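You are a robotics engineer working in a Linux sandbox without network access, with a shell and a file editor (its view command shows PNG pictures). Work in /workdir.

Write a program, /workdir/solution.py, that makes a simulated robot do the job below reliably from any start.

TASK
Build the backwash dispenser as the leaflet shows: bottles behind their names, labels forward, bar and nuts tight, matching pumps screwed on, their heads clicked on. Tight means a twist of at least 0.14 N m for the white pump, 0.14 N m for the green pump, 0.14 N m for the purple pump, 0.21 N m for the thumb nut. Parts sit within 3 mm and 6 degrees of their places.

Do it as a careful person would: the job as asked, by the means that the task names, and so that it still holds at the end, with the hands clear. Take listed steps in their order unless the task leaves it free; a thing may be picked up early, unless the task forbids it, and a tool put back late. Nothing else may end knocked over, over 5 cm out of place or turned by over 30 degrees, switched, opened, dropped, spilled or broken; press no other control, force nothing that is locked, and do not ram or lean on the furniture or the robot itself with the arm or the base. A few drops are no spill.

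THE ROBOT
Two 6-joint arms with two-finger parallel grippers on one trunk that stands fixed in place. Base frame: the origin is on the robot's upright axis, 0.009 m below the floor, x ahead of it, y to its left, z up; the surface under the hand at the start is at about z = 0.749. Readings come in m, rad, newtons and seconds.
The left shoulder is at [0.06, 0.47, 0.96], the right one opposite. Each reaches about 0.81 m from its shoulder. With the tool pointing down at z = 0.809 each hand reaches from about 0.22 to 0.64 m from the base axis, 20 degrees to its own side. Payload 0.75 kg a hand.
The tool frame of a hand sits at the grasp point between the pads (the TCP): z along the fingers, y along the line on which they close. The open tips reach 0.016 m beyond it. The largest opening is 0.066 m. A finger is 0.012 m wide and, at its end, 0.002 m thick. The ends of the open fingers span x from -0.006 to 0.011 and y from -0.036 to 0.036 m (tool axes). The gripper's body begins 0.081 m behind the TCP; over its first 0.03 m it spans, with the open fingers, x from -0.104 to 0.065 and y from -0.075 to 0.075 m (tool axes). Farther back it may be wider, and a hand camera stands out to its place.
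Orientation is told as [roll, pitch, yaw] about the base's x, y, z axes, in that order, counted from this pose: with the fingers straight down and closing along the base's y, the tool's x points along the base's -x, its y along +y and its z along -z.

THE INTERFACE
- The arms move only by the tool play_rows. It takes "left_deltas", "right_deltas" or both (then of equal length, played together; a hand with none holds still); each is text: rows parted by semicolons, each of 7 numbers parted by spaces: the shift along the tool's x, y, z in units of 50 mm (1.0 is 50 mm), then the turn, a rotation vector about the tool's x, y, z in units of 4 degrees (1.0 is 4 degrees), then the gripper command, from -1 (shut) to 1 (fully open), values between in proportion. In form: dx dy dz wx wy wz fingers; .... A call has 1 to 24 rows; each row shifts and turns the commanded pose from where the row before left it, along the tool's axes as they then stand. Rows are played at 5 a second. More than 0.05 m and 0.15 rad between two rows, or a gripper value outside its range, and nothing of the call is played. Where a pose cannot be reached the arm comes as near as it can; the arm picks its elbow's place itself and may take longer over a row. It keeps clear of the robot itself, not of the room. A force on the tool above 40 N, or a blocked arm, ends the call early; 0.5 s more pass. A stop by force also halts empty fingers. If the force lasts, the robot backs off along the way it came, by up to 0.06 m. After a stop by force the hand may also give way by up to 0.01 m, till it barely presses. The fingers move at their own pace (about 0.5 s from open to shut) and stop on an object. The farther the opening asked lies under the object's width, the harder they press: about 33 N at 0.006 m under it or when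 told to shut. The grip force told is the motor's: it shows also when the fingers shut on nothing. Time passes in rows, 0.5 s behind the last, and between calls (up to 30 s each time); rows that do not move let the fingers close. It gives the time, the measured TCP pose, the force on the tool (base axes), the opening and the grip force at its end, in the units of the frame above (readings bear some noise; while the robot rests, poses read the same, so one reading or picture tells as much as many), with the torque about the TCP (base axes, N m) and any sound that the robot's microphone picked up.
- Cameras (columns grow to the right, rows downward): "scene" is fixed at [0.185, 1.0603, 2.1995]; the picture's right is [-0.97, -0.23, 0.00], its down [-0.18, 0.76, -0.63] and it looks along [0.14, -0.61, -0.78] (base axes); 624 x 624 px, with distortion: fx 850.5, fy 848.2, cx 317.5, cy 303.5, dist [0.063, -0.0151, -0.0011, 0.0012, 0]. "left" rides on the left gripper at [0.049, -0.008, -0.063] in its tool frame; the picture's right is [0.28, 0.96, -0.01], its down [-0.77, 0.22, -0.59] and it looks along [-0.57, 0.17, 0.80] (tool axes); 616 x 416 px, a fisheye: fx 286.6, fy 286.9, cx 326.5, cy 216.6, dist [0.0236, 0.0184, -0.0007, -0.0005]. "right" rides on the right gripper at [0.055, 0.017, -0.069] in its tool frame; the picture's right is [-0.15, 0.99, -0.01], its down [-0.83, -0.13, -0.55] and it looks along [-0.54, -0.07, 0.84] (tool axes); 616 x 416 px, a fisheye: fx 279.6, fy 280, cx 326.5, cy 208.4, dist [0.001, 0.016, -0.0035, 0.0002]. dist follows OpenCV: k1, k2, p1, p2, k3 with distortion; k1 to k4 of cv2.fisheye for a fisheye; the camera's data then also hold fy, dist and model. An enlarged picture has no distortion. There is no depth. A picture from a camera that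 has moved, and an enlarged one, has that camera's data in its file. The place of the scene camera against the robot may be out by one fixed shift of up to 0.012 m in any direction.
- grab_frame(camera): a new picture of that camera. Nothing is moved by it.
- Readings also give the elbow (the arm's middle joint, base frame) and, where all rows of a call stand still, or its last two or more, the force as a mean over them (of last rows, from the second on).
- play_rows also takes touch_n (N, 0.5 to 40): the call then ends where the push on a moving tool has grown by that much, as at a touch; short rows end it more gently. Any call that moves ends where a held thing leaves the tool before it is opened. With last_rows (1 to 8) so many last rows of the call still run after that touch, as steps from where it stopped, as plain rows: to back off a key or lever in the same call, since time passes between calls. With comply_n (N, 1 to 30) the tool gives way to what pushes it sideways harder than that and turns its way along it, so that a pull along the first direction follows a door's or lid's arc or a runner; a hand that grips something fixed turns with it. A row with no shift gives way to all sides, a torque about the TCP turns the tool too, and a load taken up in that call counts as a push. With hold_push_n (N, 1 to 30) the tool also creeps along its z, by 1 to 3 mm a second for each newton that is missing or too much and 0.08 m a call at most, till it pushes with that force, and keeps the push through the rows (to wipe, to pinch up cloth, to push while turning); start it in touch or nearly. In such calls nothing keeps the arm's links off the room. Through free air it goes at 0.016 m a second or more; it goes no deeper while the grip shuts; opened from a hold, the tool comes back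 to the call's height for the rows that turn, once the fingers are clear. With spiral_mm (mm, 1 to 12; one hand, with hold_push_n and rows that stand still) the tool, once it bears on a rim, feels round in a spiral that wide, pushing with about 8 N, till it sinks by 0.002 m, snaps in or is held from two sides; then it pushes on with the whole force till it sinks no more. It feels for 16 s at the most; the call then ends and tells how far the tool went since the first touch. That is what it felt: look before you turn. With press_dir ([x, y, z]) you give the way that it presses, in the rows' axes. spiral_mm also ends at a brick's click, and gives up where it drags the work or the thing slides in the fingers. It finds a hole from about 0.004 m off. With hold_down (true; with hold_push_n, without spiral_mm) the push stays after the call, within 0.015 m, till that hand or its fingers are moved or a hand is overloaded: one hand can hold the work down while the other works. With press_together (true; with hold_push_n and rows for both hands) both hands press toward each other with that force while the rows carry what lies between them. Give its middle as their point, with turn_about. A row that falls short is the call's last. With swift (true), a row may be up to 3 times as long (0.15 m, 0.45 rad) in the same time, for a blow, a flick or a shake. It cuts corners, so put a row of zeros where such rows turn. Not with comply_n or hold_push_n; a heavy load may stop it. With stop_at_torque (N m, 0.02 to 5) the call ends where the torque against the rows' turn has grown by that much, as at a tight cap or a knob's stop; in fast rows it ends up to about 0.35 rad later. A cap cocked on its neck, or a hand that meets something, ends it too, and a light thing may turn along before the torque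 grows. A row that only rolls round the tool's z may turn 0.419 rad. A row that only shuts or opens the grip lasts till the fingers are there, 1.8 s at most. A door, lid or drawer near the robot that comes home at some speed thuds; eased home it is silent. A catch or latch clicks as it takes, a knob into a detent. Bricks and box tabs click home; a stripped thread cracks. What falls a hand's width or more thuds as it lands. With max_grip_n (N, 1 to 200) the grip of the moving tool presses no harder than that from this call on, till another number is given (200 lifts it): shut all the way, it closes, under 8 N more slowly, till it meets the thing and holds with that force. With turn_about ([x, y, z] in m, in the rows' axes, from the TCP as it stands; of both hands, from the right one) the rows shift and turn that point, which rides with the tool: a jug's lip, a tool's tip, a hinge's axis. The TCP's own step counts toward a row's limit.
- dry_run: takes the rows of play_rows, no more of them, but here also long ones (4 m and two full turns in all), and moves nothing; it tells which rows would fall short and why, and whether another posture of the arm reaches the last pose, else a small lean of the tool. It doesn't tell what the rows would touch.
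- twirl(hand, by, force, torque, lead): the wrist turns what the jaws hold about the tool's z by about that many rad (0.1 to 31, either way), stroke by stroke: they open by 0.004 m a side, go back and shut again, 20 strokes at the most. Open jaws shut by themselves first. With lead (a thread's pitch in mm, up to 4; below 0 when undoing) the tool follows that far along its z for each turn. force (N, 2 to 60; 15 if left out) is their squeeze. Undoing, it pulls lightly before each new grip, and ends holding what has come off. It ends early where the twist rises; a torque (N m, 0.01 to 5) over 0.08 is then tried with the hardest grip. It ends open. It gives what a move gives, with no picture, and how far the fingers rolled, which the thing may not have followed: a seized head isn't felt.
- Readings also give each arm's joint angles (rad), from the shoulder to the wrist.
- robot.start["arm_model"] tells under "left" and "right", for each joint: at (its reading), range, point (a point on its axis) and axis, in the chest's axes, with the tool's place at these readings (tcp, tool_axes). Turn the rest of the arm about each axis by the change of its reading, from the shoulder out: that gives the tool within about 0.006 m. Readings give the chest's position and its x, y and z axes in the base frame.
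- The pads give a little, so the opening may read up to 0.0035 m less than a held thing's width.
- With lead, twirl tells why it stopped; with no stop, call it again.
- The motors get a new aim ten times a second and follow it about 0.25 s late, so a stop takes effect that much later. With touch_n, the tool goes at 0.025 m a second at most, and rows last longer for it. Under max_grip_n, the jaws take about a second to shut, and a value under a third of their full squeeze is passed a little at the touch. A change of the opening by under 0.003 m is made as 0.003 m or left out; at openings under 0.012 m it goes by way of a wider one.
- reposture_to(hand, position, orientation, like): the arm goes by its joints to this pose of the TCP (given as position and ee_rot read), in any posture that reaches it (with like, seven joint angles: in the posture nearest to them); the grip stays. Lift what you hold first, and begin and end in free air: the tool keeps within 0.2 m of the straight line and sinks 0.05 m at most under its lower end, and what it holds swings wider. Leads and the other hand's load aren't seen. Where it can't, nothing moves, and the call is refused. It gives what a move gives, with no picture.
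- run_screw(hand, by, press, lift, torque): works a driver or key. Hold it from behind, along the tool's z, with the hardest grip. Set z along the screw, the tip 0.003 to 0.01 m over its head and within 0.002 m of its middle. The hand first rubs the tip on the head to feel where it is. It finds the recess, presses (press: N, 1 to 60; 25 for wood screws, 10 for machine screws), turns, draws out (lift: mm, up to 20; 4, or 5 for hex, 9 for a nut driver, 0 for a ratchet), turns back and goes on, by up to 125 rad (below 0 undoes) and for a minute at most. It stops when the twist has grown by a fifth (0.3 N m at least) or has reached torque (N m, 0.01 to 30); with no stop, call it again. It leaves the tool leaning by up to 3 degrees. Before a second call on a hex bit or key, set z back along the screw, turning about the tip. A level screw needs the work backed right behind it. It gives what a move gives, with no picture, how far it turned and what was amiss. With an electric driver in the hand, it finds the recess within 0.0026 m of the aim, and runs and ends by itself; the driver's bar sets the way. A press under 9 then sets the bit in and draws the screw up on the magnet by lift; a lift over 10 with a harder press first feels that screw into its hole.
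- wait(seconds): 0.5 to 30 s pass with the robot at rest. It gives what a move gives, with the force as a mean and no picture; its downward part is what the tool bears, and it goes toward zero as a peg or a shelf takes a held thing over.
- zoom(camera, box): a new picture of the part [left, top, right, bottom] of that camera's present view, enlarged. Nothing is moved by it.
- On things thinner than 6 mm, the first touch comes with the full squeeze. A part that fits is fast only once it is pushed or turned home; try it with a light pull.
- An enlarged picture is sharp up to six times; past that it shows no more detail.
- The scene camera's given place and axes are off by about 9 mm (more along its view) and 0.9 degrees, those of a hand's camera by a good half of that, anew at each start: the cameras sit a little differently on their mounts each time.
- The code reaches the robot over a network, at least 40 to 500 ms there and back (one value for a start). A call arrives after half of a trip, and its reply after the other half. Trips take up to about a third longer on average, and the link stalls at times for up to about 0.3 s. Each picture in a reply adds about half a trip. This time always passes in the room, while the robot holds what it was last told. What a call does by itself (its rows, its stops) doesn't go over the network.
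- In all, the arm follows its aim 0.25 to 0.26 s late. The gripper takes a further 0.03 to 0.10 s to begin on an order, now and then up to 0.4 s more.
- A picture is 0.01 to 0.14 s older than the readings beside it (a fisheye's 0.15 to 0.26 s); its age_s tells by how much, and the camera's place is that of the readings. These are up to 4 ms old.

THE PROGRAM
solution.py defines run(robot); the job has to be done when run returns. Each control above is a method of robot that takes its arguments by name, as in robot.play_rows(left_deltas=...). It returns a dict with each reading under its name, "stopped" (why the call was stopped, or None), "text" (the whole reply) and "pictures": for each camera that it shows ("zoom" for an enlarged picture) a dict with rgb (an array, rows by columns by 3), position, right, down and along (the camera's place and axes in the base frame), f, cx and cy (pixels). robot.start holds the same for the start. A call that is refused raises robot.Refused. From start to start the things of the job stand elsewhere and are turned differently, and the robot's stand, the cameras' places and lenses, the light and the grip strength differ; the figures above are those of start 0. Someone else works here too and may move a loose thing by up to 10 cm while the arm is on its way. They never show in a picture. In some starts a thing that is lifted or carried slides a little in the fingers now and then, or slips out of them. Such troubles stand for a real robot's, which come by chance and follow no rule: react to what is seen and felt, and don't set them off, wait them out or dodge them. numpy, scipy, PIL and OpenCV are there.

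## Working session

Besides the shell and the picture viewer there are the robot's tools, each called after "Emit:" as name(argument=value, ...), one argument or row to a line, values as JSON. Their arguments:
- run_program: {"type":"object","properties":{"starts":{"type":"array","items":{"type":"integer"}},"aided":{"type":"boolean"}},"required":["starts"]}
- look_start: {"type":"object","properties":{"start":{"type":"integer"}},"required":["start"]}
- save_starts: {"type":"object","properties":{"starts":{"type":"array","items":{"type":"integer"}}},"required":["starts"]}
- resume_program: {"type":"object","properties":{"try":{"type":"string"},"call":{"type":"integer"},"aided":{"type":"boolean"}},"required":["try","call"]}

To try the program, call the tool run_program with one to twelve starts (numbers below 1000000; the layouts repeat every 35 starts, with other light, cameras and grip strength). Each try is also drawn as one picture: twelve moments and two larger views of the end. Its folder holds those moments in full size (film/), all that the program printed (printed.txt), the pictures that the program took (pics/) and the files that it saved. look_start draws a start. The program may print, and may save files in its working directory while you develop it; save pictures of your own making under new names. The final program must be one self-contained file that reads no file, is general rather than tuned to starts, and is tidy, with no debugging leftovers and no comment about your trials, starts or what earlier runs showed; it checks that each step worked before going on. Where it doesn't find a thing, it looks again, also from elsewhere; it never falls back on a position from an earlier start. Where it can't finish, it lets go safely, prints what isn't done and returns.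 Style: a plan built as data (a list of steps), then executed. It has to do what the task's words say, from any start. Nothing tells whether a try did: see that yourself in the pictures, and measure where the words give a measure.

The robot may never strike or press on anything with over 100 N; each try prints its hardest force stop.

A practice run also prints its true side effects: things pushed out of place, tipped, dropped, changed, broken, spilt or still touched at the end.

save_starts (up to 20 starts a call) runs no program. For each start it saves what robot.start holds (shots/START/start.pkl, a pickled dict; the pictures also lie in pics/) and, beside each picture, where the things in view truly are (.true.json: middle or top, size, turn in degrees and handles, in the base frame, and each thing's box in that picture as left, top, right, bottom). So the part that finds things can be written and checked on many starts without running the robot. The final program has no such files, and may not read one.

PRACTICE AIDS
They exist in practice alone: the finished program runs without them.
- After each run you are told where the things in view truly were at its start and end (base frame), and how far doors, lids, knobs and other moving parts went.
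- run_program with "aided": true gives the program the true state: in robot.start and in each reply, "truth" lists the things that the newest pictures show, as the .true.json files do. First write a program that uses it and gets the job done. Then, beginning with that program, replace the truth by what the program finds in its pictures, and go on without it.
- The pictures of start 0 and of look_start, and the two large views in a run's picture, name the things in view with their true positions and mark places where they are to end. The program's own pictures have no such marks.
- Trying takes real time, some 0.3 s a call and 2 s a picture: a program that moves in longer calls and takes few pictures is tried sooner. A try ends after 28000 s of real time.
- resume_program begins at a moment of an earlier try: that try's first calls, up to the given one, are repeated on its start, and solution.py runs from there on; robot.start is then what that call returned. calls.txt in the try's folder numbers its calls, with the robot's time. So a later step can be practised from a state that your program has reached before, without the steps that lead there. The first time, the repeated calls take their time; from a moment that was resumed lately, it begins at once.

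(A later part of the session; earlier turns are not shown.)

View /tmp/a.png

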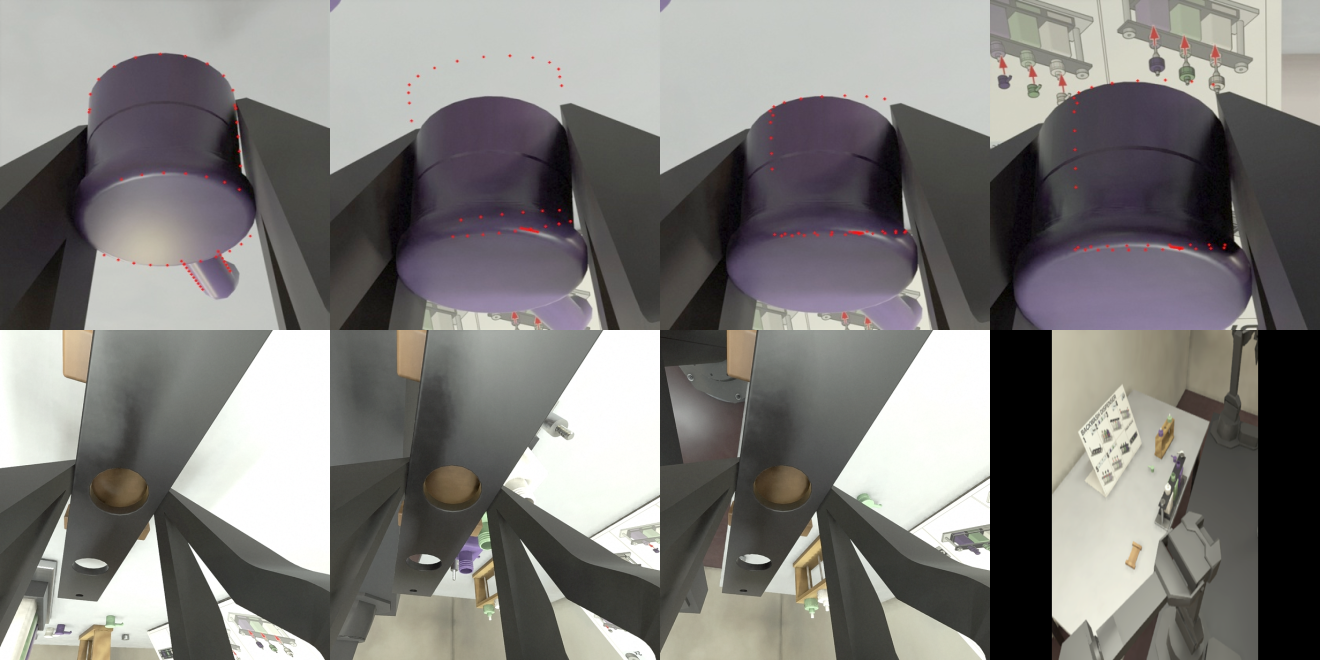

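```bash
cd /workdir && wc -l src/*.py && cat src/j_job.py
```

```text
   184 src/a_base.py
   399 src/b_arm.py
   142 src/c_calib.py
   248 src/d_model.py
   166 src/e_fit.py
   447 src/f_bench.py
   379 src/g_plan.py
   210 src/h_rig.py
   393 src/i_moves.py
   194 src/j_job.py
  2762 total


# ---------------------------------------------------------------- the steps

def find_parts(rig):
    points, views = calibrate(rig.arms, rig.scene)
    rig.bench.find_leaflet(points)
    overhead = rig.survey()
    rig.level(views + rig.views)
    rig.bench.find_edges(overhead)
    rig.views = views + rig.views


def face_label_forward(bottle):
    side = bottle.prints.argmax()
    bottle.pose, bottle.prints = bottle.pose @ frame(axes=rot_z(side * np.pi / 2)), np.roll(bottle.prints, -side)


def read_label(rig, bottle):
    """Find the bottle's labelled side, going round to look at sides that haven't shown yet."""
    if not rig.views:
        rig.survey()
    unvisited = {0, 1, 2, 3}
    while True:
        bottle.prints = np.array([lettering(bottle, side, rig.views, rig.bench.but(bottle)) for side in range(4)])
        if np.diff(np.sort(bottle.prints))[-1] > 0.85 or not unvisited:
            return face_label_forward(bottle)
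        side = max(unvisited, key=bottle.prints.item)
        unvisited.remove(side)
        rig.views += filter(None, [rig.face_view(*bottle_side(bottle, side))])


def read_labels(rig):
    for bottle in rig.bench.all("bottle"):
        if not bottle.prints.any() and not bottle.is_over_seat:
            read_label(rig, bottle)


def bring_base(rig):
    for _ in range(14):
        pulls, in_the_way, ghosts = plan_pulls(rig, rig.chance)
        for thing in sorted(in_the_way, key=lambda thing: rig.nearest_arm(thing.place).distance(thing.place)):
            later_seat = ghosts[-1].at(0, 0, 12 if thing.kind == "bottle" else 110)
            carry(rig, thing, staging_leg(rig, thing, later_seat, ghosts))
        if not pulls:
            return
        tow(rig, pulls[0])
    raise Failed("the base won't come within reach")


def read_names(rig):
    """Find the side of the base that bears the names, and with them each bottle's pocket."""
    bench, base = rig.bench, rig.bench.base
    for side in sorted((-1, 1), key=lambda side: side * base.pose[0, 1]):
        view = rig.face_view(name_plates(base, side).reshape(-1, 3), side * base.pose[:3, 1])
        colours = view and colours_of_names(base, side, view, bench.things)
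        if colours:
            break
    else:
        raise Setback("the names don't show", base)
    if side > 0:
        base.pose = base.pose @ frame(axes=rot_z(np.pi))
        for stud in bench.all("stud"):
            stud.along = -stud.along
    for slot, colour in zip((side, 0, -side), colours):
        bench.one("bottle", colour).along = slot * PITCH


def shows_blank(rig, bottle):
    view = rig.face_view(*bottle_side(bottle, 0))
    return view is not None and lettering(bottle, 0, [view], rig.bench.but(bottle)) < -0.3


def stand_bottle(rig, colour):
    bottle = rig.bench.one("bottle", colour)
    carry_in(rig, bottle)
    if all(shows_blank(rig, bottle) for _ in range(2)):
        bottle.mounted, bottle.prints[0] = False, bottle.prints.min() - 1
        face_label_forward(bottle)
        raise Setback(f"the {bottle} shows a blank side")


def lay_bar(rig):
    bar = rig.bench.one("bar")
    if bar.taken_from is not None and not bar.is_over_seat:  # it may have drawn a bottle out with it
        for bottle in rig.bench.all("bottle"):
            if bottle.mounted:
                check_caught(rig, look_over(rig, bottle), bottle)
            stand_bottle(rig, bottle.colour)
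    carry_in(rig, bar)


def fit_nut(rig, number):
    nut = rig.bench.all("nut")[number]
    carry_in(rig, nut)
    screw_down(rig, nut, 0.21)


def fit_pump(rig, colour):
    pump = rig.bench.one("pump", colour)
    carry_in(rig, pump)
    screw_down(rig, pump, 0.14)


def fit_head(rig, colour):
    head = rig.bench.one("head", colour)
    head.host.pose = frame(head.host.place, rig.bench.base.pose[:3, :3])
    carry_in(rig, head)
    press_home(rig, head)
    aim_spout(rig, head)


def find_at_seat(rig, thing):
    """Look whether a lost thing sits in or on its seat."""
    arm, descent = look_over(rig, thing), descent_of(thing)
    views, found = [arm.camera.look_at(Thing(thing.kind, thing.seat, thing.size), 0.03)], []
    for height in np.arange(0, descent.mouth + 0.005, 0.005):
        trial = Thing(thing.kind, frame(thing.seat[:3, 3] + UP * height, upright(thing.pose)[:3, :3]), thing.size)
        found.append((fit(trial, views, leeway(0.003, 0.002, 0.05, 0.05), rig.bench.things), trial))
    support, trial = max(found, key=lambda entry: entry[0])
    if support > 1.2 * BORNE_OUT:
        rig.bench.enter(thing, trial)
        thing.mounted = is_seated(rig, arm, thing, descent.loose + 0.003)


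def recover(rig):
    """Empty the hands, find what is lost, and stand up what has fallen."""
    bench = rig.bench
    for arm in rig.arms:
        if arm.held:
            set_down(rig, arm, arm.held.taken_from)
        elif arm.fingers == -1:
            let_go(arm)
    if not bench.is_known:
        return
    for thing in [thing for thing in bench.missing if thing.host and (thing.host.mounted or thing.host is bench.base)]:
        if thing.is_over_seat or thing.bottom > thing.seat[2, 3] and norm(gap(thing.seat, thing.pose)[:2]) < 0.15:
            find_at_seat(rig, thing)
    if bench.missing:
        rig.survey()
    for thing in bench.parts:
        if thing.has_fallen:
            stand_up(rig, thing)
    read_labels(rig)


Step = namedtuple("Step", "text action arguments", defaults=[()])
PLAN = [
    Step("find the parts", find_parts),
    Step("find the bottles' labels", read_labels),
    Step("bring the base within reach", bring_base),
    Step("read the names on the base", read_names),
    *(Step(f"stand the {colour} bottle behind its name", stand_bottle, (colour,)) for colour in GREENNESS),
    Step("lay the locking bar on", lay_bar),
    *(Step(f"screw thumb nut {number + 1} tight", fit_nut, (number,)) for number in range(2)),
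    *(Step(f"screw the {colour} pump tight", fit_pump, (colour,)) for colour in GREENNESS),
    *(Step(f"click the {colour} head on", fit_head, (colour,)) for colour in GREENNESS),
]


def carry_out(rig, step):
    """Do the step. After a setback, put things in order and try again."""
    for attempt in range(8):
        try:
            if attempt:
                recover(rig)
            return step.action(rig, *step.arguments)
        except Setback as setback:
            print(f"While trying to {step.text}: {setback}.")
            rig.bench.lose(*setback.lost)
    raise Failed("too many tries went wrong")


def withdraw(rig, arm):
    """Put down what the hand holds, and take it out of the way."""
    if arm.held:
        with contextlib.suppress(Failed):
            set_down(rig, arm, arm.held.taken_from)
    with contextlib.suppress(Failed):
        if arm.fingers == -1:
            let_go(arm)
        rig.park(arm)


def run(robot):
    rig = Rig(robot)
    for number, step in enumerate(PLAN):
        try:
            carry_out(rig, step)
        except (Failed, robot.Refused) as trouble:
            print(f"Stopped: {trouble}. Not done: " + "; ".join(step.text for step in PLAN[number:]))
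            break
    for arm in sorted(rig.arms, key=lambda arm: arm.fingers):
        withdraw(rig, arm)
```

```bash
cd /workdir && cat src/h_rig.py
```

```text
# ---------------------------------------------------------------- moving about and looking

# ahead, to the arm's own side, lean
SURVEY_STOPS = [(0.30, 0.45, -0.15), (0.52, 0.44, 0.1), (0.47, 0.18, 0.1), (0.31, 0.12, -0.15)]
# shift of the hand to its own side, its yaw, how far to the sides the scene camera looks
SURVEY_VARIANTS = [(0.0, 0.0, 0.33), (-0.1, -0.6, 0.38), (0.06, 0.6, 0.43)]


class Rig:
    """The robot and what it knows of the table."""

    def __init__(self, robot):
        self.arms = [Arm(robot, hand) for hand in HANDS]
        self.scene = Camera(robot, "scene", bystanders=self.arms)
        self.bench = Bench()
        self.views = []  # of the last survey, for as long as nothing has been put elsewhere
        self.tried = []  # the tool's pose at each grip so far
        self.variants = itertools.cycle(SURVEY_VARIANTS)
        self.chance = np.random.default_rng(0)

    def nearest_arm(self, point):
        return min(self.arms, key=lambda arm: arm.distance(point))

    def route(self, arm, goal):
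        """The postures on the lowest way to goal that leaves room round the hand and its load."""
        balls, things = hand_balls(arm.width), self.bench.but(arm.held)
        if arm.held:
            load = apply(arm.hold, arm.held.shape.edges(np.ones(3))[::3] * arm.held.size)
            balls = np.vstack([balls, np.insert(load, 3, 0.0, 1)])

        def shortfall(postures):
            poses = np.array([arm.pose_at(q) for a, b in zip([arm.q] + postures, postures)
                              for q in np.linspace(a, b, int(norm((b - a) * [25, 25, 20, 10, 10, 6])) + 2)])
            room, places = clearance(poses, balls, things, self.bench.height), poses[:, :3, 3]
            near_ends = np.minimum(*(room[end] + 0.2 * norm(places - places[end]) for end in (0, -1)))
            return np.max(np.minimum(0.03, near_ends - 0.003) - room)

        routes = [[goal]]
        escapes = ([], [shifted(arm.pose, [0.07, 0, 0])])  # from under the robot's plate
        heights = self.bench.height + np.arange(0.1, 0.36, 0.04)
        for escape, stretch, height in itertools.product(escapes, (0.58, 0.47), heights):
            routes.append(escape + [arm.drawn_in(shifted(pose, UP * max(height - pose[2, 3], 0)), stretch)
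                                    for pose in (escape or [arm.pose]) + [goal]] + [goal])
        least, best = np.inf, None
        for poses in routes:
            postures = [arm.solve(pose) for pose in poses]
            if all(posture is not None for posture in postures) and (lack := shortfall(postures)) < least - 0.002:
                least, best = lack, postures
            if least <= 0:
                break
        if best is None:
            raise Setback("the place is out of reach")
        return best

    def go(self, arm, goal):
        for _ in range(3):
            if all(arm.swing([posture]) for posture in self.route(arm, goal) if norm(posture - arm.q) > 0.02):
                return
        raise Setback("the arm was stopped on its way")

    def park(self, arm):
        if norm(gap(arm.pose, arm.rest)[:3]) > 0.03:
            self.go(arm, arm.rest)

    def travel(self, arm, goal):
        """Put the other arm away, then take this one to goal."""
        self.park(self.arms[arm is self.arms[0]])
        self.go(arm, goal)

    def approach(self, arm, goal):
        """Travel to a goal close over something. A long move can end a centimetre off, so it ends higher up."""
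        self.travel(arm, arm.drawn_in(backed_off(goal, 0.02), 0.585))
        arm.glide(arm.drawn_in(goal, 0.59))

    def survey(self):
        """Look over the whole table, from other places each time, until all parts are found."""
        bench, in_doubt = self.bench, self.bench.parts
        for strictness, (shift, yaw, spread) in zip((1.0, 0.95, 0.9, 0.8), self.variants):
            self.views = []
            for arm in self.arms:
                side = SIDE[arm.hand]
                for ahead, aside, lean in SURVEY_STOPS:
                    self.travel(arm, arm.drawn_in(tool_pose([ahead, side * (aside + shift), 1.03], side * yaw, lean)))
                    if arm.fingers < 1:
                        arm.set_opening(FULL_OPENING)
                    self.views.append(arm.camera.wide())
            self.park(self.arms[-1])
            self.views += [self.scene.look([x, y, bench.height + 0.04] + STAR * [0.17, 0.2, 0.05])
                           for x in (0.34, 0.56) for y in (-spread, 0, spread)]
            if bench.base.pose is not None:
                bench.confirm(self.views, in_doubt or list(bench.missing), strictness)
            in_doubt = []
            overhead = Overhead(self.views)
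            bench.find_standing(overhead, ["base"], strictness)
            if bench.base in bench.missing:
                continue
            if bench.is_known:
                for part in list(bench.missing):
                    self.track_down(part, overhead, strictness)
            else:
                bench.find_standing(overhead, KINDS, strictness)
            if not bench.missing:
                return overhead
        raise Failed(f"the {bench.missing[0]} is nowhere to be seen")

    def track_down(self, part, overhead, strictness):
        """Look closely, from all round, at one place after another where a lost part may be."""
        bench = self.bench
        hints = bench.hints_at(part, overhead)
        places = [hint.middle for hint in hints[:3]] + Stain(bench, overhead.views, part).blots()[:4]
        places = [place for k, place in enumerate(places) if all(norm(place - other) > 0.02 for other in places[:k])]
        best, best_support = None, strictness * 0.7 * KINDS[part.kind].shows
        for place in places:
            reach = np.clip(1.3 * norm(part.shape.points - part.core).max(), 0.06, 0.17)
            views = [self.face_view(place + 0.005 * STAR, heading(angle), reach) for angle in (np.pi, 1.2, -1.2)]
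            self.views = [*self.views, *filter(None, views), self.scene.look(place + reach * STAR)]
            support, found = bench.search_at(part, self.views, place, hints)
            if support > best_support:
                best, best_support = found, support
            if support > KINDS[part.kind].shows:
                break
        if best:
            bench.enter(part, best)
            bench.proves_overturned(part, self.views)

    def level(self, views):
        """Tip the frame that the calibration gave until the table is level in it."""
        turn, self.bench.height = self.bench.lean()
        for arm in self.arms:
            origin = frame(arm.chain.points[0])
            arm.errors[12:] = gap(origin, turn @ arm.foot() @ origin)[:5]
        self.scene.errors = gap(self.scene.told, turn @ self.scene.pose)
        for thing in self.bench.things:
            tipped = turn @ thing.pose
            thing.pose = tipped if thing.kind == "leaflet" else frame(tipped[:3, 3], thing.pose[:3, :3])
        for view in views:
            view.place()

    def face_view(self, points, normal, margin=0.0):
        """A view of points on an upright face, from the best place that a hand can get to. None if there is none."""
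        count, middle, options = 6000, points.mean(0), []
        for arm in self.arms:
            poses = self.chance.choice(ATTITUDES.reshape(-1, 4, 4), count)
            in_picture = unit(self.chance.uniform([-0.25, -0.5, 1], [0.25, -0.25, 1], (count, 3)))
            sight = np.einsum("nij,nj->ni", poses[:, :3, :3], in_picture @ arm.mount[:3, :3].T)
            distance = self.chance.uniform(0.2, 0.35, count)
            poses[:, :3, 3] = middle - sight * distance[:, None] - poses[:, :3, :3] @ arm.mount[:3, 3]
            merit = np.minimum(-sight @ normal, 0.6) - 0.05 * arm.strain(poses) - distance
            usable = np.isfinite(merit) & (-sight @ normal > 0.16) & (poses[:, 0, 3] > 0.2)
            poses, merit = poses[usable], merit[usable]
            free = clearance(poses, hand_balls(arm.width), self.bench.things, self.bench.height) > 0.035
            options += zip(merit[free], itertools.repeat(arm), poses[free])
        options.sort(key=lambda option: -option[0])
        for misses, (_, arm, pose) in itertools.product((0.01 * STAR, [0 * UP]), options[:300]):
            previews = (arm.camera.preview(shifted(pose, miss)) for miss in misses)
            in_sight = all(view.sees(points, self.bench.things).mean() > 0.9 for view in previews)
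            if in_sight and arm.solve(pose) is not None:
                self.travel(arm, pose)
                return arm.camera.look(middle + np.vstack([1.3 * (points - middle), margin * STAR]))
        return None

    def lookout(self, arm, pose, thing):
        """A pose to one side of the given one from which much of the thing shows, past the hand's load."""
        back, others = unit(pose[:3, 0] * [1, 1, 0]), self.bench.but(arm.held)

        def merit(option):
            view = arm.camera.preview(option)
            shift = option[:3, 3] - pose[:3, 3]
            shown = view.sees(thing.outer(thing.shape.edges(view.eye)), others).mean()
            return 0.4 * np.log(shown + 0.02) + 5 * min(abs(np.cross(back, shift)[2]), 0.035) - 2 * norm(shift)

        return max((arm.drawn_in(shifted(pose, behind * back + aside * side * np.cross(UP, back)))
                    for behind in (0, 0.03, 0.07, 0.11) for aside in (0.04, 0.08, 0.12) for side in (-1, 1)), key=merit)

    def spot(self, arm, thing, spread):
        """Look at the thing from where the hand is, and fit it. False if it isn't there."""
        views = [arm.camera.look_at(thing, 0.02 if thing.kind == "head" else 0.004 + 2.5 * spread[0, 0])]
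        return self.bench.make_out(thing, views, spread)

    def spot_base(self, arm):
        """See where the base has got to, after it was pulled or twisted."""
        bench = self.bench
        views = [arm.camera.wide(), self.scene.look_at(bench.base, 0.05)]
        guesses = [bench.base.at(x, y, 0) for x in (0, -20, 20) for y in (0, -15, 15)]
        return bench.refit(bench.base, views, leeway(0.007, 0.001, 0.05), guesses) \
            and bench.refit(bench.base, views, leeway(0.002, 0.0003, 0.012))

    def see_hold(self, arm):
        """See how the held thing lies in the fingers. False if it can't be made out."""
        thing = arm.held
        thing.pose = arm.pose @ arm.hold
        view = arm.camera.look_at(thing, 0.008)
        view.carried = []
        axes, pads = arm.pose[:3, :3], apply(arm.pose, [PAD, 0, TIP / 2])
        spread = np.zeros((7, 7))
        spread[:3, :3], spread[3:6, 3:6] = axes * [0.0015, 0.0005, 0.0015], axes * [0.008, 0.03, 0.03]
        spread[:3, 3:6] = -skew(thing.place - pads) @ spread[3:6, 3:6]
        guesses = [thing.pose] + [shifted(thing.pose, -UP * drop) for drop in (0.004, 0.008, 0.012)]
        for axis in (axes[:, 1], thing.pose[:3, 2])[:1 + (thing.kind == "bottle")]:
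            guesses += [frame(pads, rot(angle * axis)) @ frame(-pads) @ thing.pose
                        for angle in (-0.4, -0.3, -0.2, -0.1, 0.1, 0.2, 0.3, 0.4)]
        seen = any(self.bench.refit(thing, [view], share * spread, guesses, 0.5, 0.08) for share in (1, 4))
        arm.hold = inverse(arm.pose) @ thing.pose
        return seen

    def check_hold(self, arm):
        if not self.see_hold(arm):
            raise Setback(f"the {arm.held} doesn't lie in the fingers as it should")
```

```bash
cd /workdir && cat src/i_moves.py
```

```text
# ---------------------------------------------------------------- taking and putting

def upright(pose):
    return frame(pose[:3, 3], rot_z(yaw_of(pose)))


def reach_down(arm, goal, mouth=0.012, play=0.0012):
    """From above, bring the open fingers down round a thing. Gives how far short of goal they stay."""
    tips = np.array([PAD, 0, TIP])
    arm.step(backed_off(goal, mouth + 0.01))
    return arm.lower(tips, apply(goal, tips), mouth, play, way_out(goal))


def let_go(arm):
    """Open the fingers as wide as they were before, and rise clear."""
    if arm.held:
        arm.held.pose, arm.held = arm.pose @ arm.hold, None
    arm.set_opening(arm.last_opening)
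    arm.glide(shifted(arm.pose, UP * (HOVER + 0.005)))


def grasp(arm, thing):
    if abs(arm.set_opening(0) - grip_for(thing).width * thing.size / 1000) > 0.004:
        let_go(arm)
        raise Setback(f"the fingers missed the {thing}", thing)


def off_table(bench, thing, tool):
    """The tool's pose at the thing, raised as far as it takes to keep the finger tips off the table."""
    table = thing.bottom if thing.bottom < bench.height + 0.005 else bench.height
    return shifted(tool, UP * max(table + 0.0003 - apply(tool, FINGER[:2])[:, 2].min(), 0))


def pick(rig, thing, leg):
    arm, mouth = leg.arm, 0.038 if thing.kind == "bottle" and thing.has_fallen else 0.012
    rig.tried.append(thing.pose @ leg.grip)
    arm.set_opening(opening_for(thing))
    rig.approach(arm, backed_off(thing.pose @ leg.grip, mouth + 0.018))
    if not rig.spot(arm, thing, leeway(0.003, 0.001, 0.03)):
        raise Setback(f"the {thing} is not where it was", thing)
    if reach_down(arm, off_table(rig.bench, thing, thing.pose @ leg.grip), mouth) > 0.004:
        let_go(arm)
        raise Setback(f"the fingers don't get round the {thing}", thing)
    grasp(arm, thing)
    if not thing.is_over_seat:
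        thing.taken_from = thing.pose
    arm.held, arm.hold, thing.mounted = thing, inverse(arm.pose) @ thing.pose, False
    arm.hold[1, 3] -= apply(arm.hold, leg.grip[2, 3] * UP)[1]  # the fingers centre it
    rig.views = []
    arm.glide(shifted(arm.pose, UP * lift_of(thing)))
    rig.check_hold(arm)


def set_down(rig, arm, goal):
    """Put the held thing down at goal."""
    thing = arm.held
    thing.pose = arm.pose @ arm.hold
    if thing.is_over_seat:
        arm.glide(shifted(arm.pose, UP * lift_of(thing)))
    thing.pose = goal
    rig.travel(arm, arm.drawn_in(shifted(goal @ inverse(arm.hold), UP * (lift_of(thing) + 0.005))))
    rig.see_hold(arm)
    thing.pose, key = goal, arm.hold[:3, 3]
    tool = off_table(rig.bench, thing, shifted(goal @ inverse(arm.hold), -0.001 * UP))
    arm.glide(shifted(tool, UP * 0.022))
    if arm.lower(key, apply(tool, key), 0.0, 0.003) > 0.009 and goal is not thing.taken_from:
        arm.glide(shifted(arm.pose, UP * HOVER))
        raise Setback(f"something is in the way of the {thing}", rig.bench.base)
    let_go(arm)
    thing.pose = nudged(goal, gap(goal, thing.pose) * [1, 1, 0, 0, 0, 1])
    if not rig.spot(arm, thing, leeway(0.003, 0.001, 0.04)):
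        raise Setback(f"the {thing} didn't stay where it was put", thing)


def over_seat(arm, turn, shift):
    """The tool's pose that has the held thing in its seat, but so turned and shifted."""
    return shifted(arm.held.seat @ turn @ inverse(arm.hold), shift)


def hover_over_seat(rig, arm, turn):
    """Bring the held thing over its seat, measuring the host from two places and the thing in the fingers."""
    thing, host, bench = arm.held, arm.held.host, rig.bench
    rig.travel(arm, rig.lookout(arm, over_seat(arm, turn, UP * (seat_rise(thing) + 0.015)), host))
    first = arm.camera.look_at(host, 0.009)
    guesses = [host.pose] + [shifted(host.pose, 0.003 * heading(yaw)) for yaw in YAWS[::8]]
    if not bench.refit(host, [first], leeway(0.002, 0.001, 0.005), guesses, head_start=0.08):
        raise Setback(f"the {host} is not where it was", bench.base)
    rig.check_hold(arm)
    arm.glide(over_seat(arm, turn, UP * seat_rise(thing)))
    arm.glide(over_seat(arm, turn, UP * (descent_of(thing).mouth + 0.028)))
    second = arm.camera.look_at(host, 0.007)
    bench.refit(host, [first, second], leeway(0.001, 0.0015, 0.005, 0.004 * (host.kind == "bottle")))
    bench.refit(host, [second], leeway(0.0005, 0.0003, 0.002))
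    rig.check_hold(arm)


def seat_offset(thing):
    """The twist from the thing's seat to the thing, turns that make no difference left out."""
    period = 2 * np.pi / len(alike_turns(thing))
    yaw = yaw_of(thing.pose) - yaw_of(thing.seat)
    return gap(thing.seat @ frame(axes=rot_z(yaw - wrap(yaw, period) * (period > 1))), thing.pose)


TRIES = [(0, 0), (0, 0), (-1.3, 0), (1.3, 0), (0, 1.3), (0, -1.3), (-2.5, 0), (2.5, 0)]  # mm, tool's x and y


def insert(rig, arm, turn):
    """Lower the held thing into its seat. Where it is held up at the mouth, measure anew and try again."""
    thing, host, (_, mouth, caught, loose) = arm.held, arm.held.host, descent_of(arm.held)
    aim = loose - 0.001
    hover_over_seat(rig, arm, turn)
    for offset in TRIES:
        aside = upright(arm.pose)[:3, :2] @ offset / 1000
        arm.step(over_seat(arm, turn, aside + UP * (mouth + 0.017)))
        if thing.kind == "bar":
            arm.lower(arm.hold[:3, 3], thing.seat[:3, 3] + aside + UP * (mouth + 0.005), 0.0, 0.001)
            rig.check_hold(arm)
            rig.spot(arm, host, leeway(0.001, 0.001, 0.002))  # only now do the necks show, through the holes
            roll(arm, -gap(arm.pose, over_seat(arm, turn, aside))[5])
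        height = aim + arm.lower(arm.hold[:3, 3], thing.seat[:3, 3] + aside + UP * aim, mouth - aim, 0.0005)
        for _ in range(3):
            if caught < height < mouth - 0.005:
                height -= arm.feel_down(arm.hold[:3, 3])
        if height < caught:
            return let_go(arm)
        arm.glide(shifted(arm.pose, UP * 0.028))
        if abs(height - mouth) < 0.003:  # the touch tells the mouth's height better than the pictures did
            rig.bench.move(host, shifted(host.pose, UP * (height - mouth)))
        rig.spot(arm, host, leeway(0.0012, 0.0001, 0.003))
        rig.check_hold(arm)
    raise Setback(f"the {thing} won't go in", rig.bench.base)


def is_seated(rig, arm, thing, height):
    """Look whether the thing sits squarely in its seat, at most that high over it."""
    if thing.kind not in ("nut", "pump"):  # these hide what they sit on
        rig.spot(arm, thing.host, leeway(0.001, 0.0005, 0.003))
    if not rig.spot(arm, thing, leeway(0.0012, 0.003, 0.03, 0.02)):
        return False
    off = seat_offset(thing)
    return norm(off[:2]) < 0.006 and off[2] < height and norm(off[3:5]) < (0.2 if thing.kind == "head" else 0.06)


def check_caught(rig, arm, thing):
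    if not is_seated(rig, arm, thing, descent_of(thing).loose + 0.005):
        raise Setback(f"the {thing} doesn't sit right", thing)
    thing.mounted = True


def look_over(rig, thing):
    """Take the nearest hand, open, to a place above the thing's seat. Gives its arm."""
    arm = rig.nearest_arm(thing.place)
    top = thing.seat[:3, 3] + UP * (descent_of(thing).mouth + GRIPS[thing.kind].height * thing.size / 1000)
    arm.set_opening(FULL_OPENING)
    rig.travel(arm, arm.drawn_in(plumb_grip(arm, top + UP * 0.045, 0)))
    return arm


def jog(rig, bar, swing):
    """Push the bar's higher end to and fro with the open fingers, so that it drops over its stud. Gives the arm."""
    base = bar.host
    end = base.at(-np.sign(bar.pose[:, 2] @ base.pose[:, 0]) * (POST + PITCH) / 2, 0, STUD_TOP - 4)
    grips = inverse(base.pose) @ end @ ATTITUDES[:7, ::len(YAWS) // 2] @ frame([-PAD, 0, -TIP])
    costs = tool_costs(rig, bar, base.pose @ grips, HOVER)
    hand, lean, yaw = np.unravel_index(costs.argmin(), costs.shape)
    arm, grip = rig.arms[hand], grips[lean, yaw]
    arm.set_opening(opening_for(bar))
    rig.approach(arm, backed_off(base.pose @ grip, HOVER + 0.01))
    if not is_seated(rig, arm, bar, 0.005):
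        reach_down(arm, base.pose @ grip)
        slack = (opening_for(bar) - GRIPS["bar"].width * bar.size / 1000) / 2
        for aside in (slack - swing, slack + swing, swing - slack, -slack - swing, 0):
            arm.glide(base.pose @ grip @ frame([0, aside, 0]))
        arm.glide(shifted(arm.pose, UP * HOVER))
        guesses = [nudged(bar.pose, -seat_offset(bar)), bar.pose]
        rig.bench.refit(bar, [arm.camera.look_at(bar, 0.02)], leeway(0.0012, 0.002, 0.01, 0.01), guesses)
    return arm


def settle(rig, arm, thing):
    """See that a thing has gone into its seat. The bar may need help."""
    for swing in (0.003, 0.004, 0.006):
        if thing.kind != "bar" or is_seated(rig, arm, thing, 0.005):
            break
        arm = jog(rig, thing, swing)
    check_caught(rig, arm, thing)


def sweep(rig, thing):
    """Push the thing to a better place with the tips of the shut fingers."""
    arm, start, shift = plan_sweep(rig, thing)
    arm.set_opening(0)
    rig.approach(arm, shifted(start, 0.05 * UP))
    if reach_down(arm, start) < 0.004:
        for share in np.linspace(0, 1, 12):
            arm.glide(shifted(start, share * shift))
    arm.glide(shifted(arm.pose, 0.06 * UP - 0.1 * shift))
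    arm.set_opening(FULL_OPENING)


def carry(rig, thing, leg):
    """Take the thing to the leg's goal, which is its seat or a place on the table."""
    if not np.isfinite(leg.cost):
        sweep(rig, thing)
        raise Setback(f"no grip got at the {thing} where it was", thing)
    turn = inverse(thing.seat) @ leg.goal
    pick(rig, thing, leg)
    if norm(turn[:3, 3]) < 0.001:
        insert(rig, leg.arm, turn)
        settle(rig, leg.arm, thing)
    else:
        set_down(rig, leg.arm, leg.goal)


def stand_up(rig, thing):
    for _ in range(5):
        carry(rig, thing, righting_leg(rig, thing))
        if not thing.has_fallen:
            return
    raise Failed(f"the {thing} won't stand up")


def carry_in(rig, thing):
    """Take the thing to its seat, by way of a place on the table where one grip doesn't serve."""
    can_stand = thing.kind != "pump"
    for detours in range(5):
        if thing.mounted:
            return
        leg = direct_leg(rig, thing, thing.seat)
        if can_stand and leg.cost > 2:
            detour = staging_leg(rig, thing, thing.seat)
            leg = detour if detour.cost + 1.5 + 2 * detours < leg.cost else leg
        elif not np.isfinite(leg.cost):
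            break
        carry(rig, thing, leg)
    if not thing.mounted:
        raise Failed(f"no grip takes the {thing} to its seat")


# ---------------------------------------------------------------- screwing, pressing, towing

STROKE = 4.75  # rad
THREADS = {"nut": 26.0, "pump": 8.5}  # rad: a thing that has turned this far before it is tight hasn't jammed
WRIST_FRICTION = 0.06  # N m


def plumb_grip(arm, point, roll):
    """The tool upright with its tips round point, the wrist rolled that far from its middle."""
    return tool_pose(point + UP * TIP, arm.outward(point) - roll)


def roll(arm, angle, pace=0.3, **options):
    count = int(abs(angle) / pace) + 1
    return arm.play([frame(axes=rot_z(angle / count))] * count, **options)


def twist_up(arm, torque):
    """Turn on in small steps until the wrist feels the torque or the fingers slip. Gives the most that it felt."""
    felt, most = [0.0], 0.0
    while most < torque and felt[-1] > most - 0.1 and len(felt) < 13 and roll(arm, 0.03):
        felt.append(arm.reply[arm.hand + "_wrist_torque"][2] - WRIST_FRICTION)
        most = max(most, np.mean(felt[-2:]))
    return most


def is_home(rig, arm, thing, slack):
    """Look from two sides, by rolling the upright hand, whether the thing is right down in its seat."""
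    views = [arm.camera.look_at(thing, 0.02)]
    roll(arm, 1.6 * np.sign(SIDE[arm.hand] * arm.q[5]), 0.41)
    views.append(arm.camera.look_at(thing, 0.02))
    if thing.kind != "pump":
        rig.bench.refit(thing.host, views, leeway(0.0015, 0.0005, 0.003))
    thing.pose = shifted(thing.pose, -0.7 * seat_offset(thing)[:3])
    return rig.bench.make_out(thing, views, leeway(0.002, 0.0025, 0.03, 0.02)) and seat_offset(thing)[2] < slack


def screw_down(rig, thing, torque):
    """Turn the thing clockwise, stroke by stroke, until it is down and takes the torque."""
    arm, opening = rig.nearest_arm(thing.place), opening_for(thing)
    arm.set_opening(opening)
    rig.approach(arm, plumb_grip(arm, thing.place + UP * HOVER, -2.75))
    check_caught(rig, arm, thing)
    tips, low = np.array([0, 0, TIP]), np.append(thing.place[:2], thing.seat[2, 3] + 0.0035)
    arm.step(plumb_grip(arm, low + UP * 0.025, -2.75))
    arm.lower(tips, low + UP * 0.002, 0.012, 0.001)
    reserves = iter((0.06, 0.05, 0.03))  # where the fingers slip early, they get a few more tries at a good reserve
    for _ in range(20):
        grasp(arm, thing)
        thing.engaged, wrist = True, arm.q[5]
        stopped = not roll(arm, STROKE, 0.2, stop_at_torque=0.12)
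        tight = stopped and twist_up(arm, torque + 0.06) >= torque + next(reserves, 0)
        thing.turned += abs(arm.q[5] - wrist)
        if tight:
            break
        arm.set_opening(opening)
        roll(arm, -wrap(yaw_of(plumb_grip(arm, low, -2.75)) - yaw_of(arm.pose) - 3) - 3, 0.41)
        for _ in range(4):
            off = low - apply(arm.pose, tips)
            if norm(off * [1, 1, 0.35]) > 0.0008:
                arm.nudge(tips, 0.8 * off)
    let_go(arm)
    rig.spot_base(arm)
    if not (tight and is_home(rig, arm, thing, 0.007 if thing.turned > THREADS[thing.kind] else 0.003)):
        raise Setback(f"the {thing} isn't screwed down", thing)
    thing.pose = shifted(thing.pose, -seat_offset(thing)[2] * UP)


def across_spout(arm, head, height):
    """The tool upright with its tips that high over the head's foot, a finger on either side of the spout."""
    wrist_roll = wrap(arm.outward(head.place) - yaw_of(head.pose) - np.pi / 2, np.pi)
    return plumb_grip(arm, head.place + UP * height, wrist_roll)


def press_home(rig, head):
    """Press on the head with the finger tips until it has snapped down."""
    arm, tips = rig.nearest_arm(head.place), np.array([PAD, 0, TIP])
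    rig.approach(arm, across_spout(arm, head, HOVER + 0.01))
    check_caught(rig, arm, head)
    top = head.at(0, 0, 21)[:3, 3]
    arm.set_opening(0.013)
    arm.lower(tips, top, 0.0, 0.0008)
    for _ in range(25):
        if not arm.nudge(tips, np.append(0.6 * (top - apply(arm.pose, tips))[:2], -0.004)) or arm.force[2] > 30:
            break
    arm.glide(across_spout(arm, head, 0.055))
    arm.glide(across_spout(arm, head, 0.04))
    arm.set_opening(opening_for(head))
    if not is_home(rig, arm, head, 0.0018):
        raise Setback(f"the {head} isn't clicked on")
    head.engaged = True


def aim_spout(rig, head):
    """Turn the head on its stem until its spout points forward."""
    arm = rig.nearest_arm(head.place)
    for count in range(4):
        rig.approach(arm, across_spout(arm, head, HOVER + 0.01))
        check_caught(rig, arm, head)
        if abs(seat_offset(head)[5]) < 0.045 + 0.01 * count:
            return
        reach_down(arm, across_spout(arm, head, 0.009), play=0.0005)
        grasp(arm, head)
        goal = yaw_of(arm.pose) - seat_offset(head)[5]
        for _ in range(8):
            if abs(left := wrap(yaw_of(arm.pose) - goal)) > 0.01:
                roll(arm, left)
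        let_go(arm)
        head.pose = frame(head.place, head.seat[:3, :3])
    raise Setback(f"the {head} won't point forward")


def tow(rig, pull):
    """Draw the base along by one of its posts."""
    bench, base = rig.bench, rig.bench.base
    posts = base.outer([[-POST / 1000, 0, 0.09], [POST / 1000, 0, 0.09]])
    shift = np.append(pull.goal - pull.start, 0)
    grips = ATTITUDES @ frame([-PAD, 0, 0.012])
    way = np.array([frame(posts[pull.end] + offset) for offset in
                    (0.07 * UP, *np.linspace(0, shift, 5), shift + 0.07 * UP)])[:, None, None] @ grips
    room = clearance(way, hand_balls(0.04), bench.but(base, *bench.riders(base)), bench.height).min(0)
    outward = np.array([heading(yaw) for yaw in YAWS]) @ unit(shift)
    costs = np.array([arm.strain(way[1:-1]).max(0) for arm in rig.arms]) + 100 * np.maximum(0.02 - room, 0)
    costs += (LEANS ** 2 + 20 * np.maximum(LEANS - 0.7, 0))[:, None]
    costs += 12 * outward ** 2 + 20 * np.maximum(outward - 0.1, 0)
    if not np.isfinite(costs.min()):
        raise Setback("no grip serves to draw the base")
    hand, lean, yaw = np.unravel_index(costs.argmin(), costs.shape)
    arm, post = rig.arms[hand], base.inner(posts[pull.end])
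    arm.set_opening(0.04)
    rig.travel(arm, arm.drawn_in(way[0, lean, yaw]))
    if not rig.spot(arm, base, leeway(0.003, 0.001, 0.01)):
        raise Setback("the base is not where it was", base)
    grip = frame(base.outer(post)) @ grips[lean, yaw]
    arm.glide(shifted(grip, UP * 0.03))
    reach_down(arm, grip)
    if arm.set_opening(0) < 0.008:
        raise Setback("the fingers missed the post", base)
    start = arm.pose
    for _ in range(int(norm(shift) / 0.008) + 10):
        left = gap(arm.pose, shifted(start, shift))
        if arm.width < 0.004 or norm(left[:2]) < 0.003:
            break
        stride = np.clip((37 - norm(arm.force)) / 1600, 0, min(0.02, norm(left[:2])))
        lift = np.clip((arm.force[2] + 8) / 2000, -0.003, 0.008 + left[2])  # the base jams if it is pressed down
        arm.slide(np.append(stride * unit(left[:2]), lift), pace=0.006)
    moved = gap(start, arm.pose)[None, :2]
    bench.move(base, base_between(base, towed(posts[None, :, :2], np.array([pull.end]), moved)[0, -1]).pose)
    arm.set_opening(0.04)
    arm.glide(arm.drawn_in(shifted(arm.pose, UP * 0.085)))
    if not rig.spot_base(arm):
        raise Setback("the base didn't follow the pull", base)
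```

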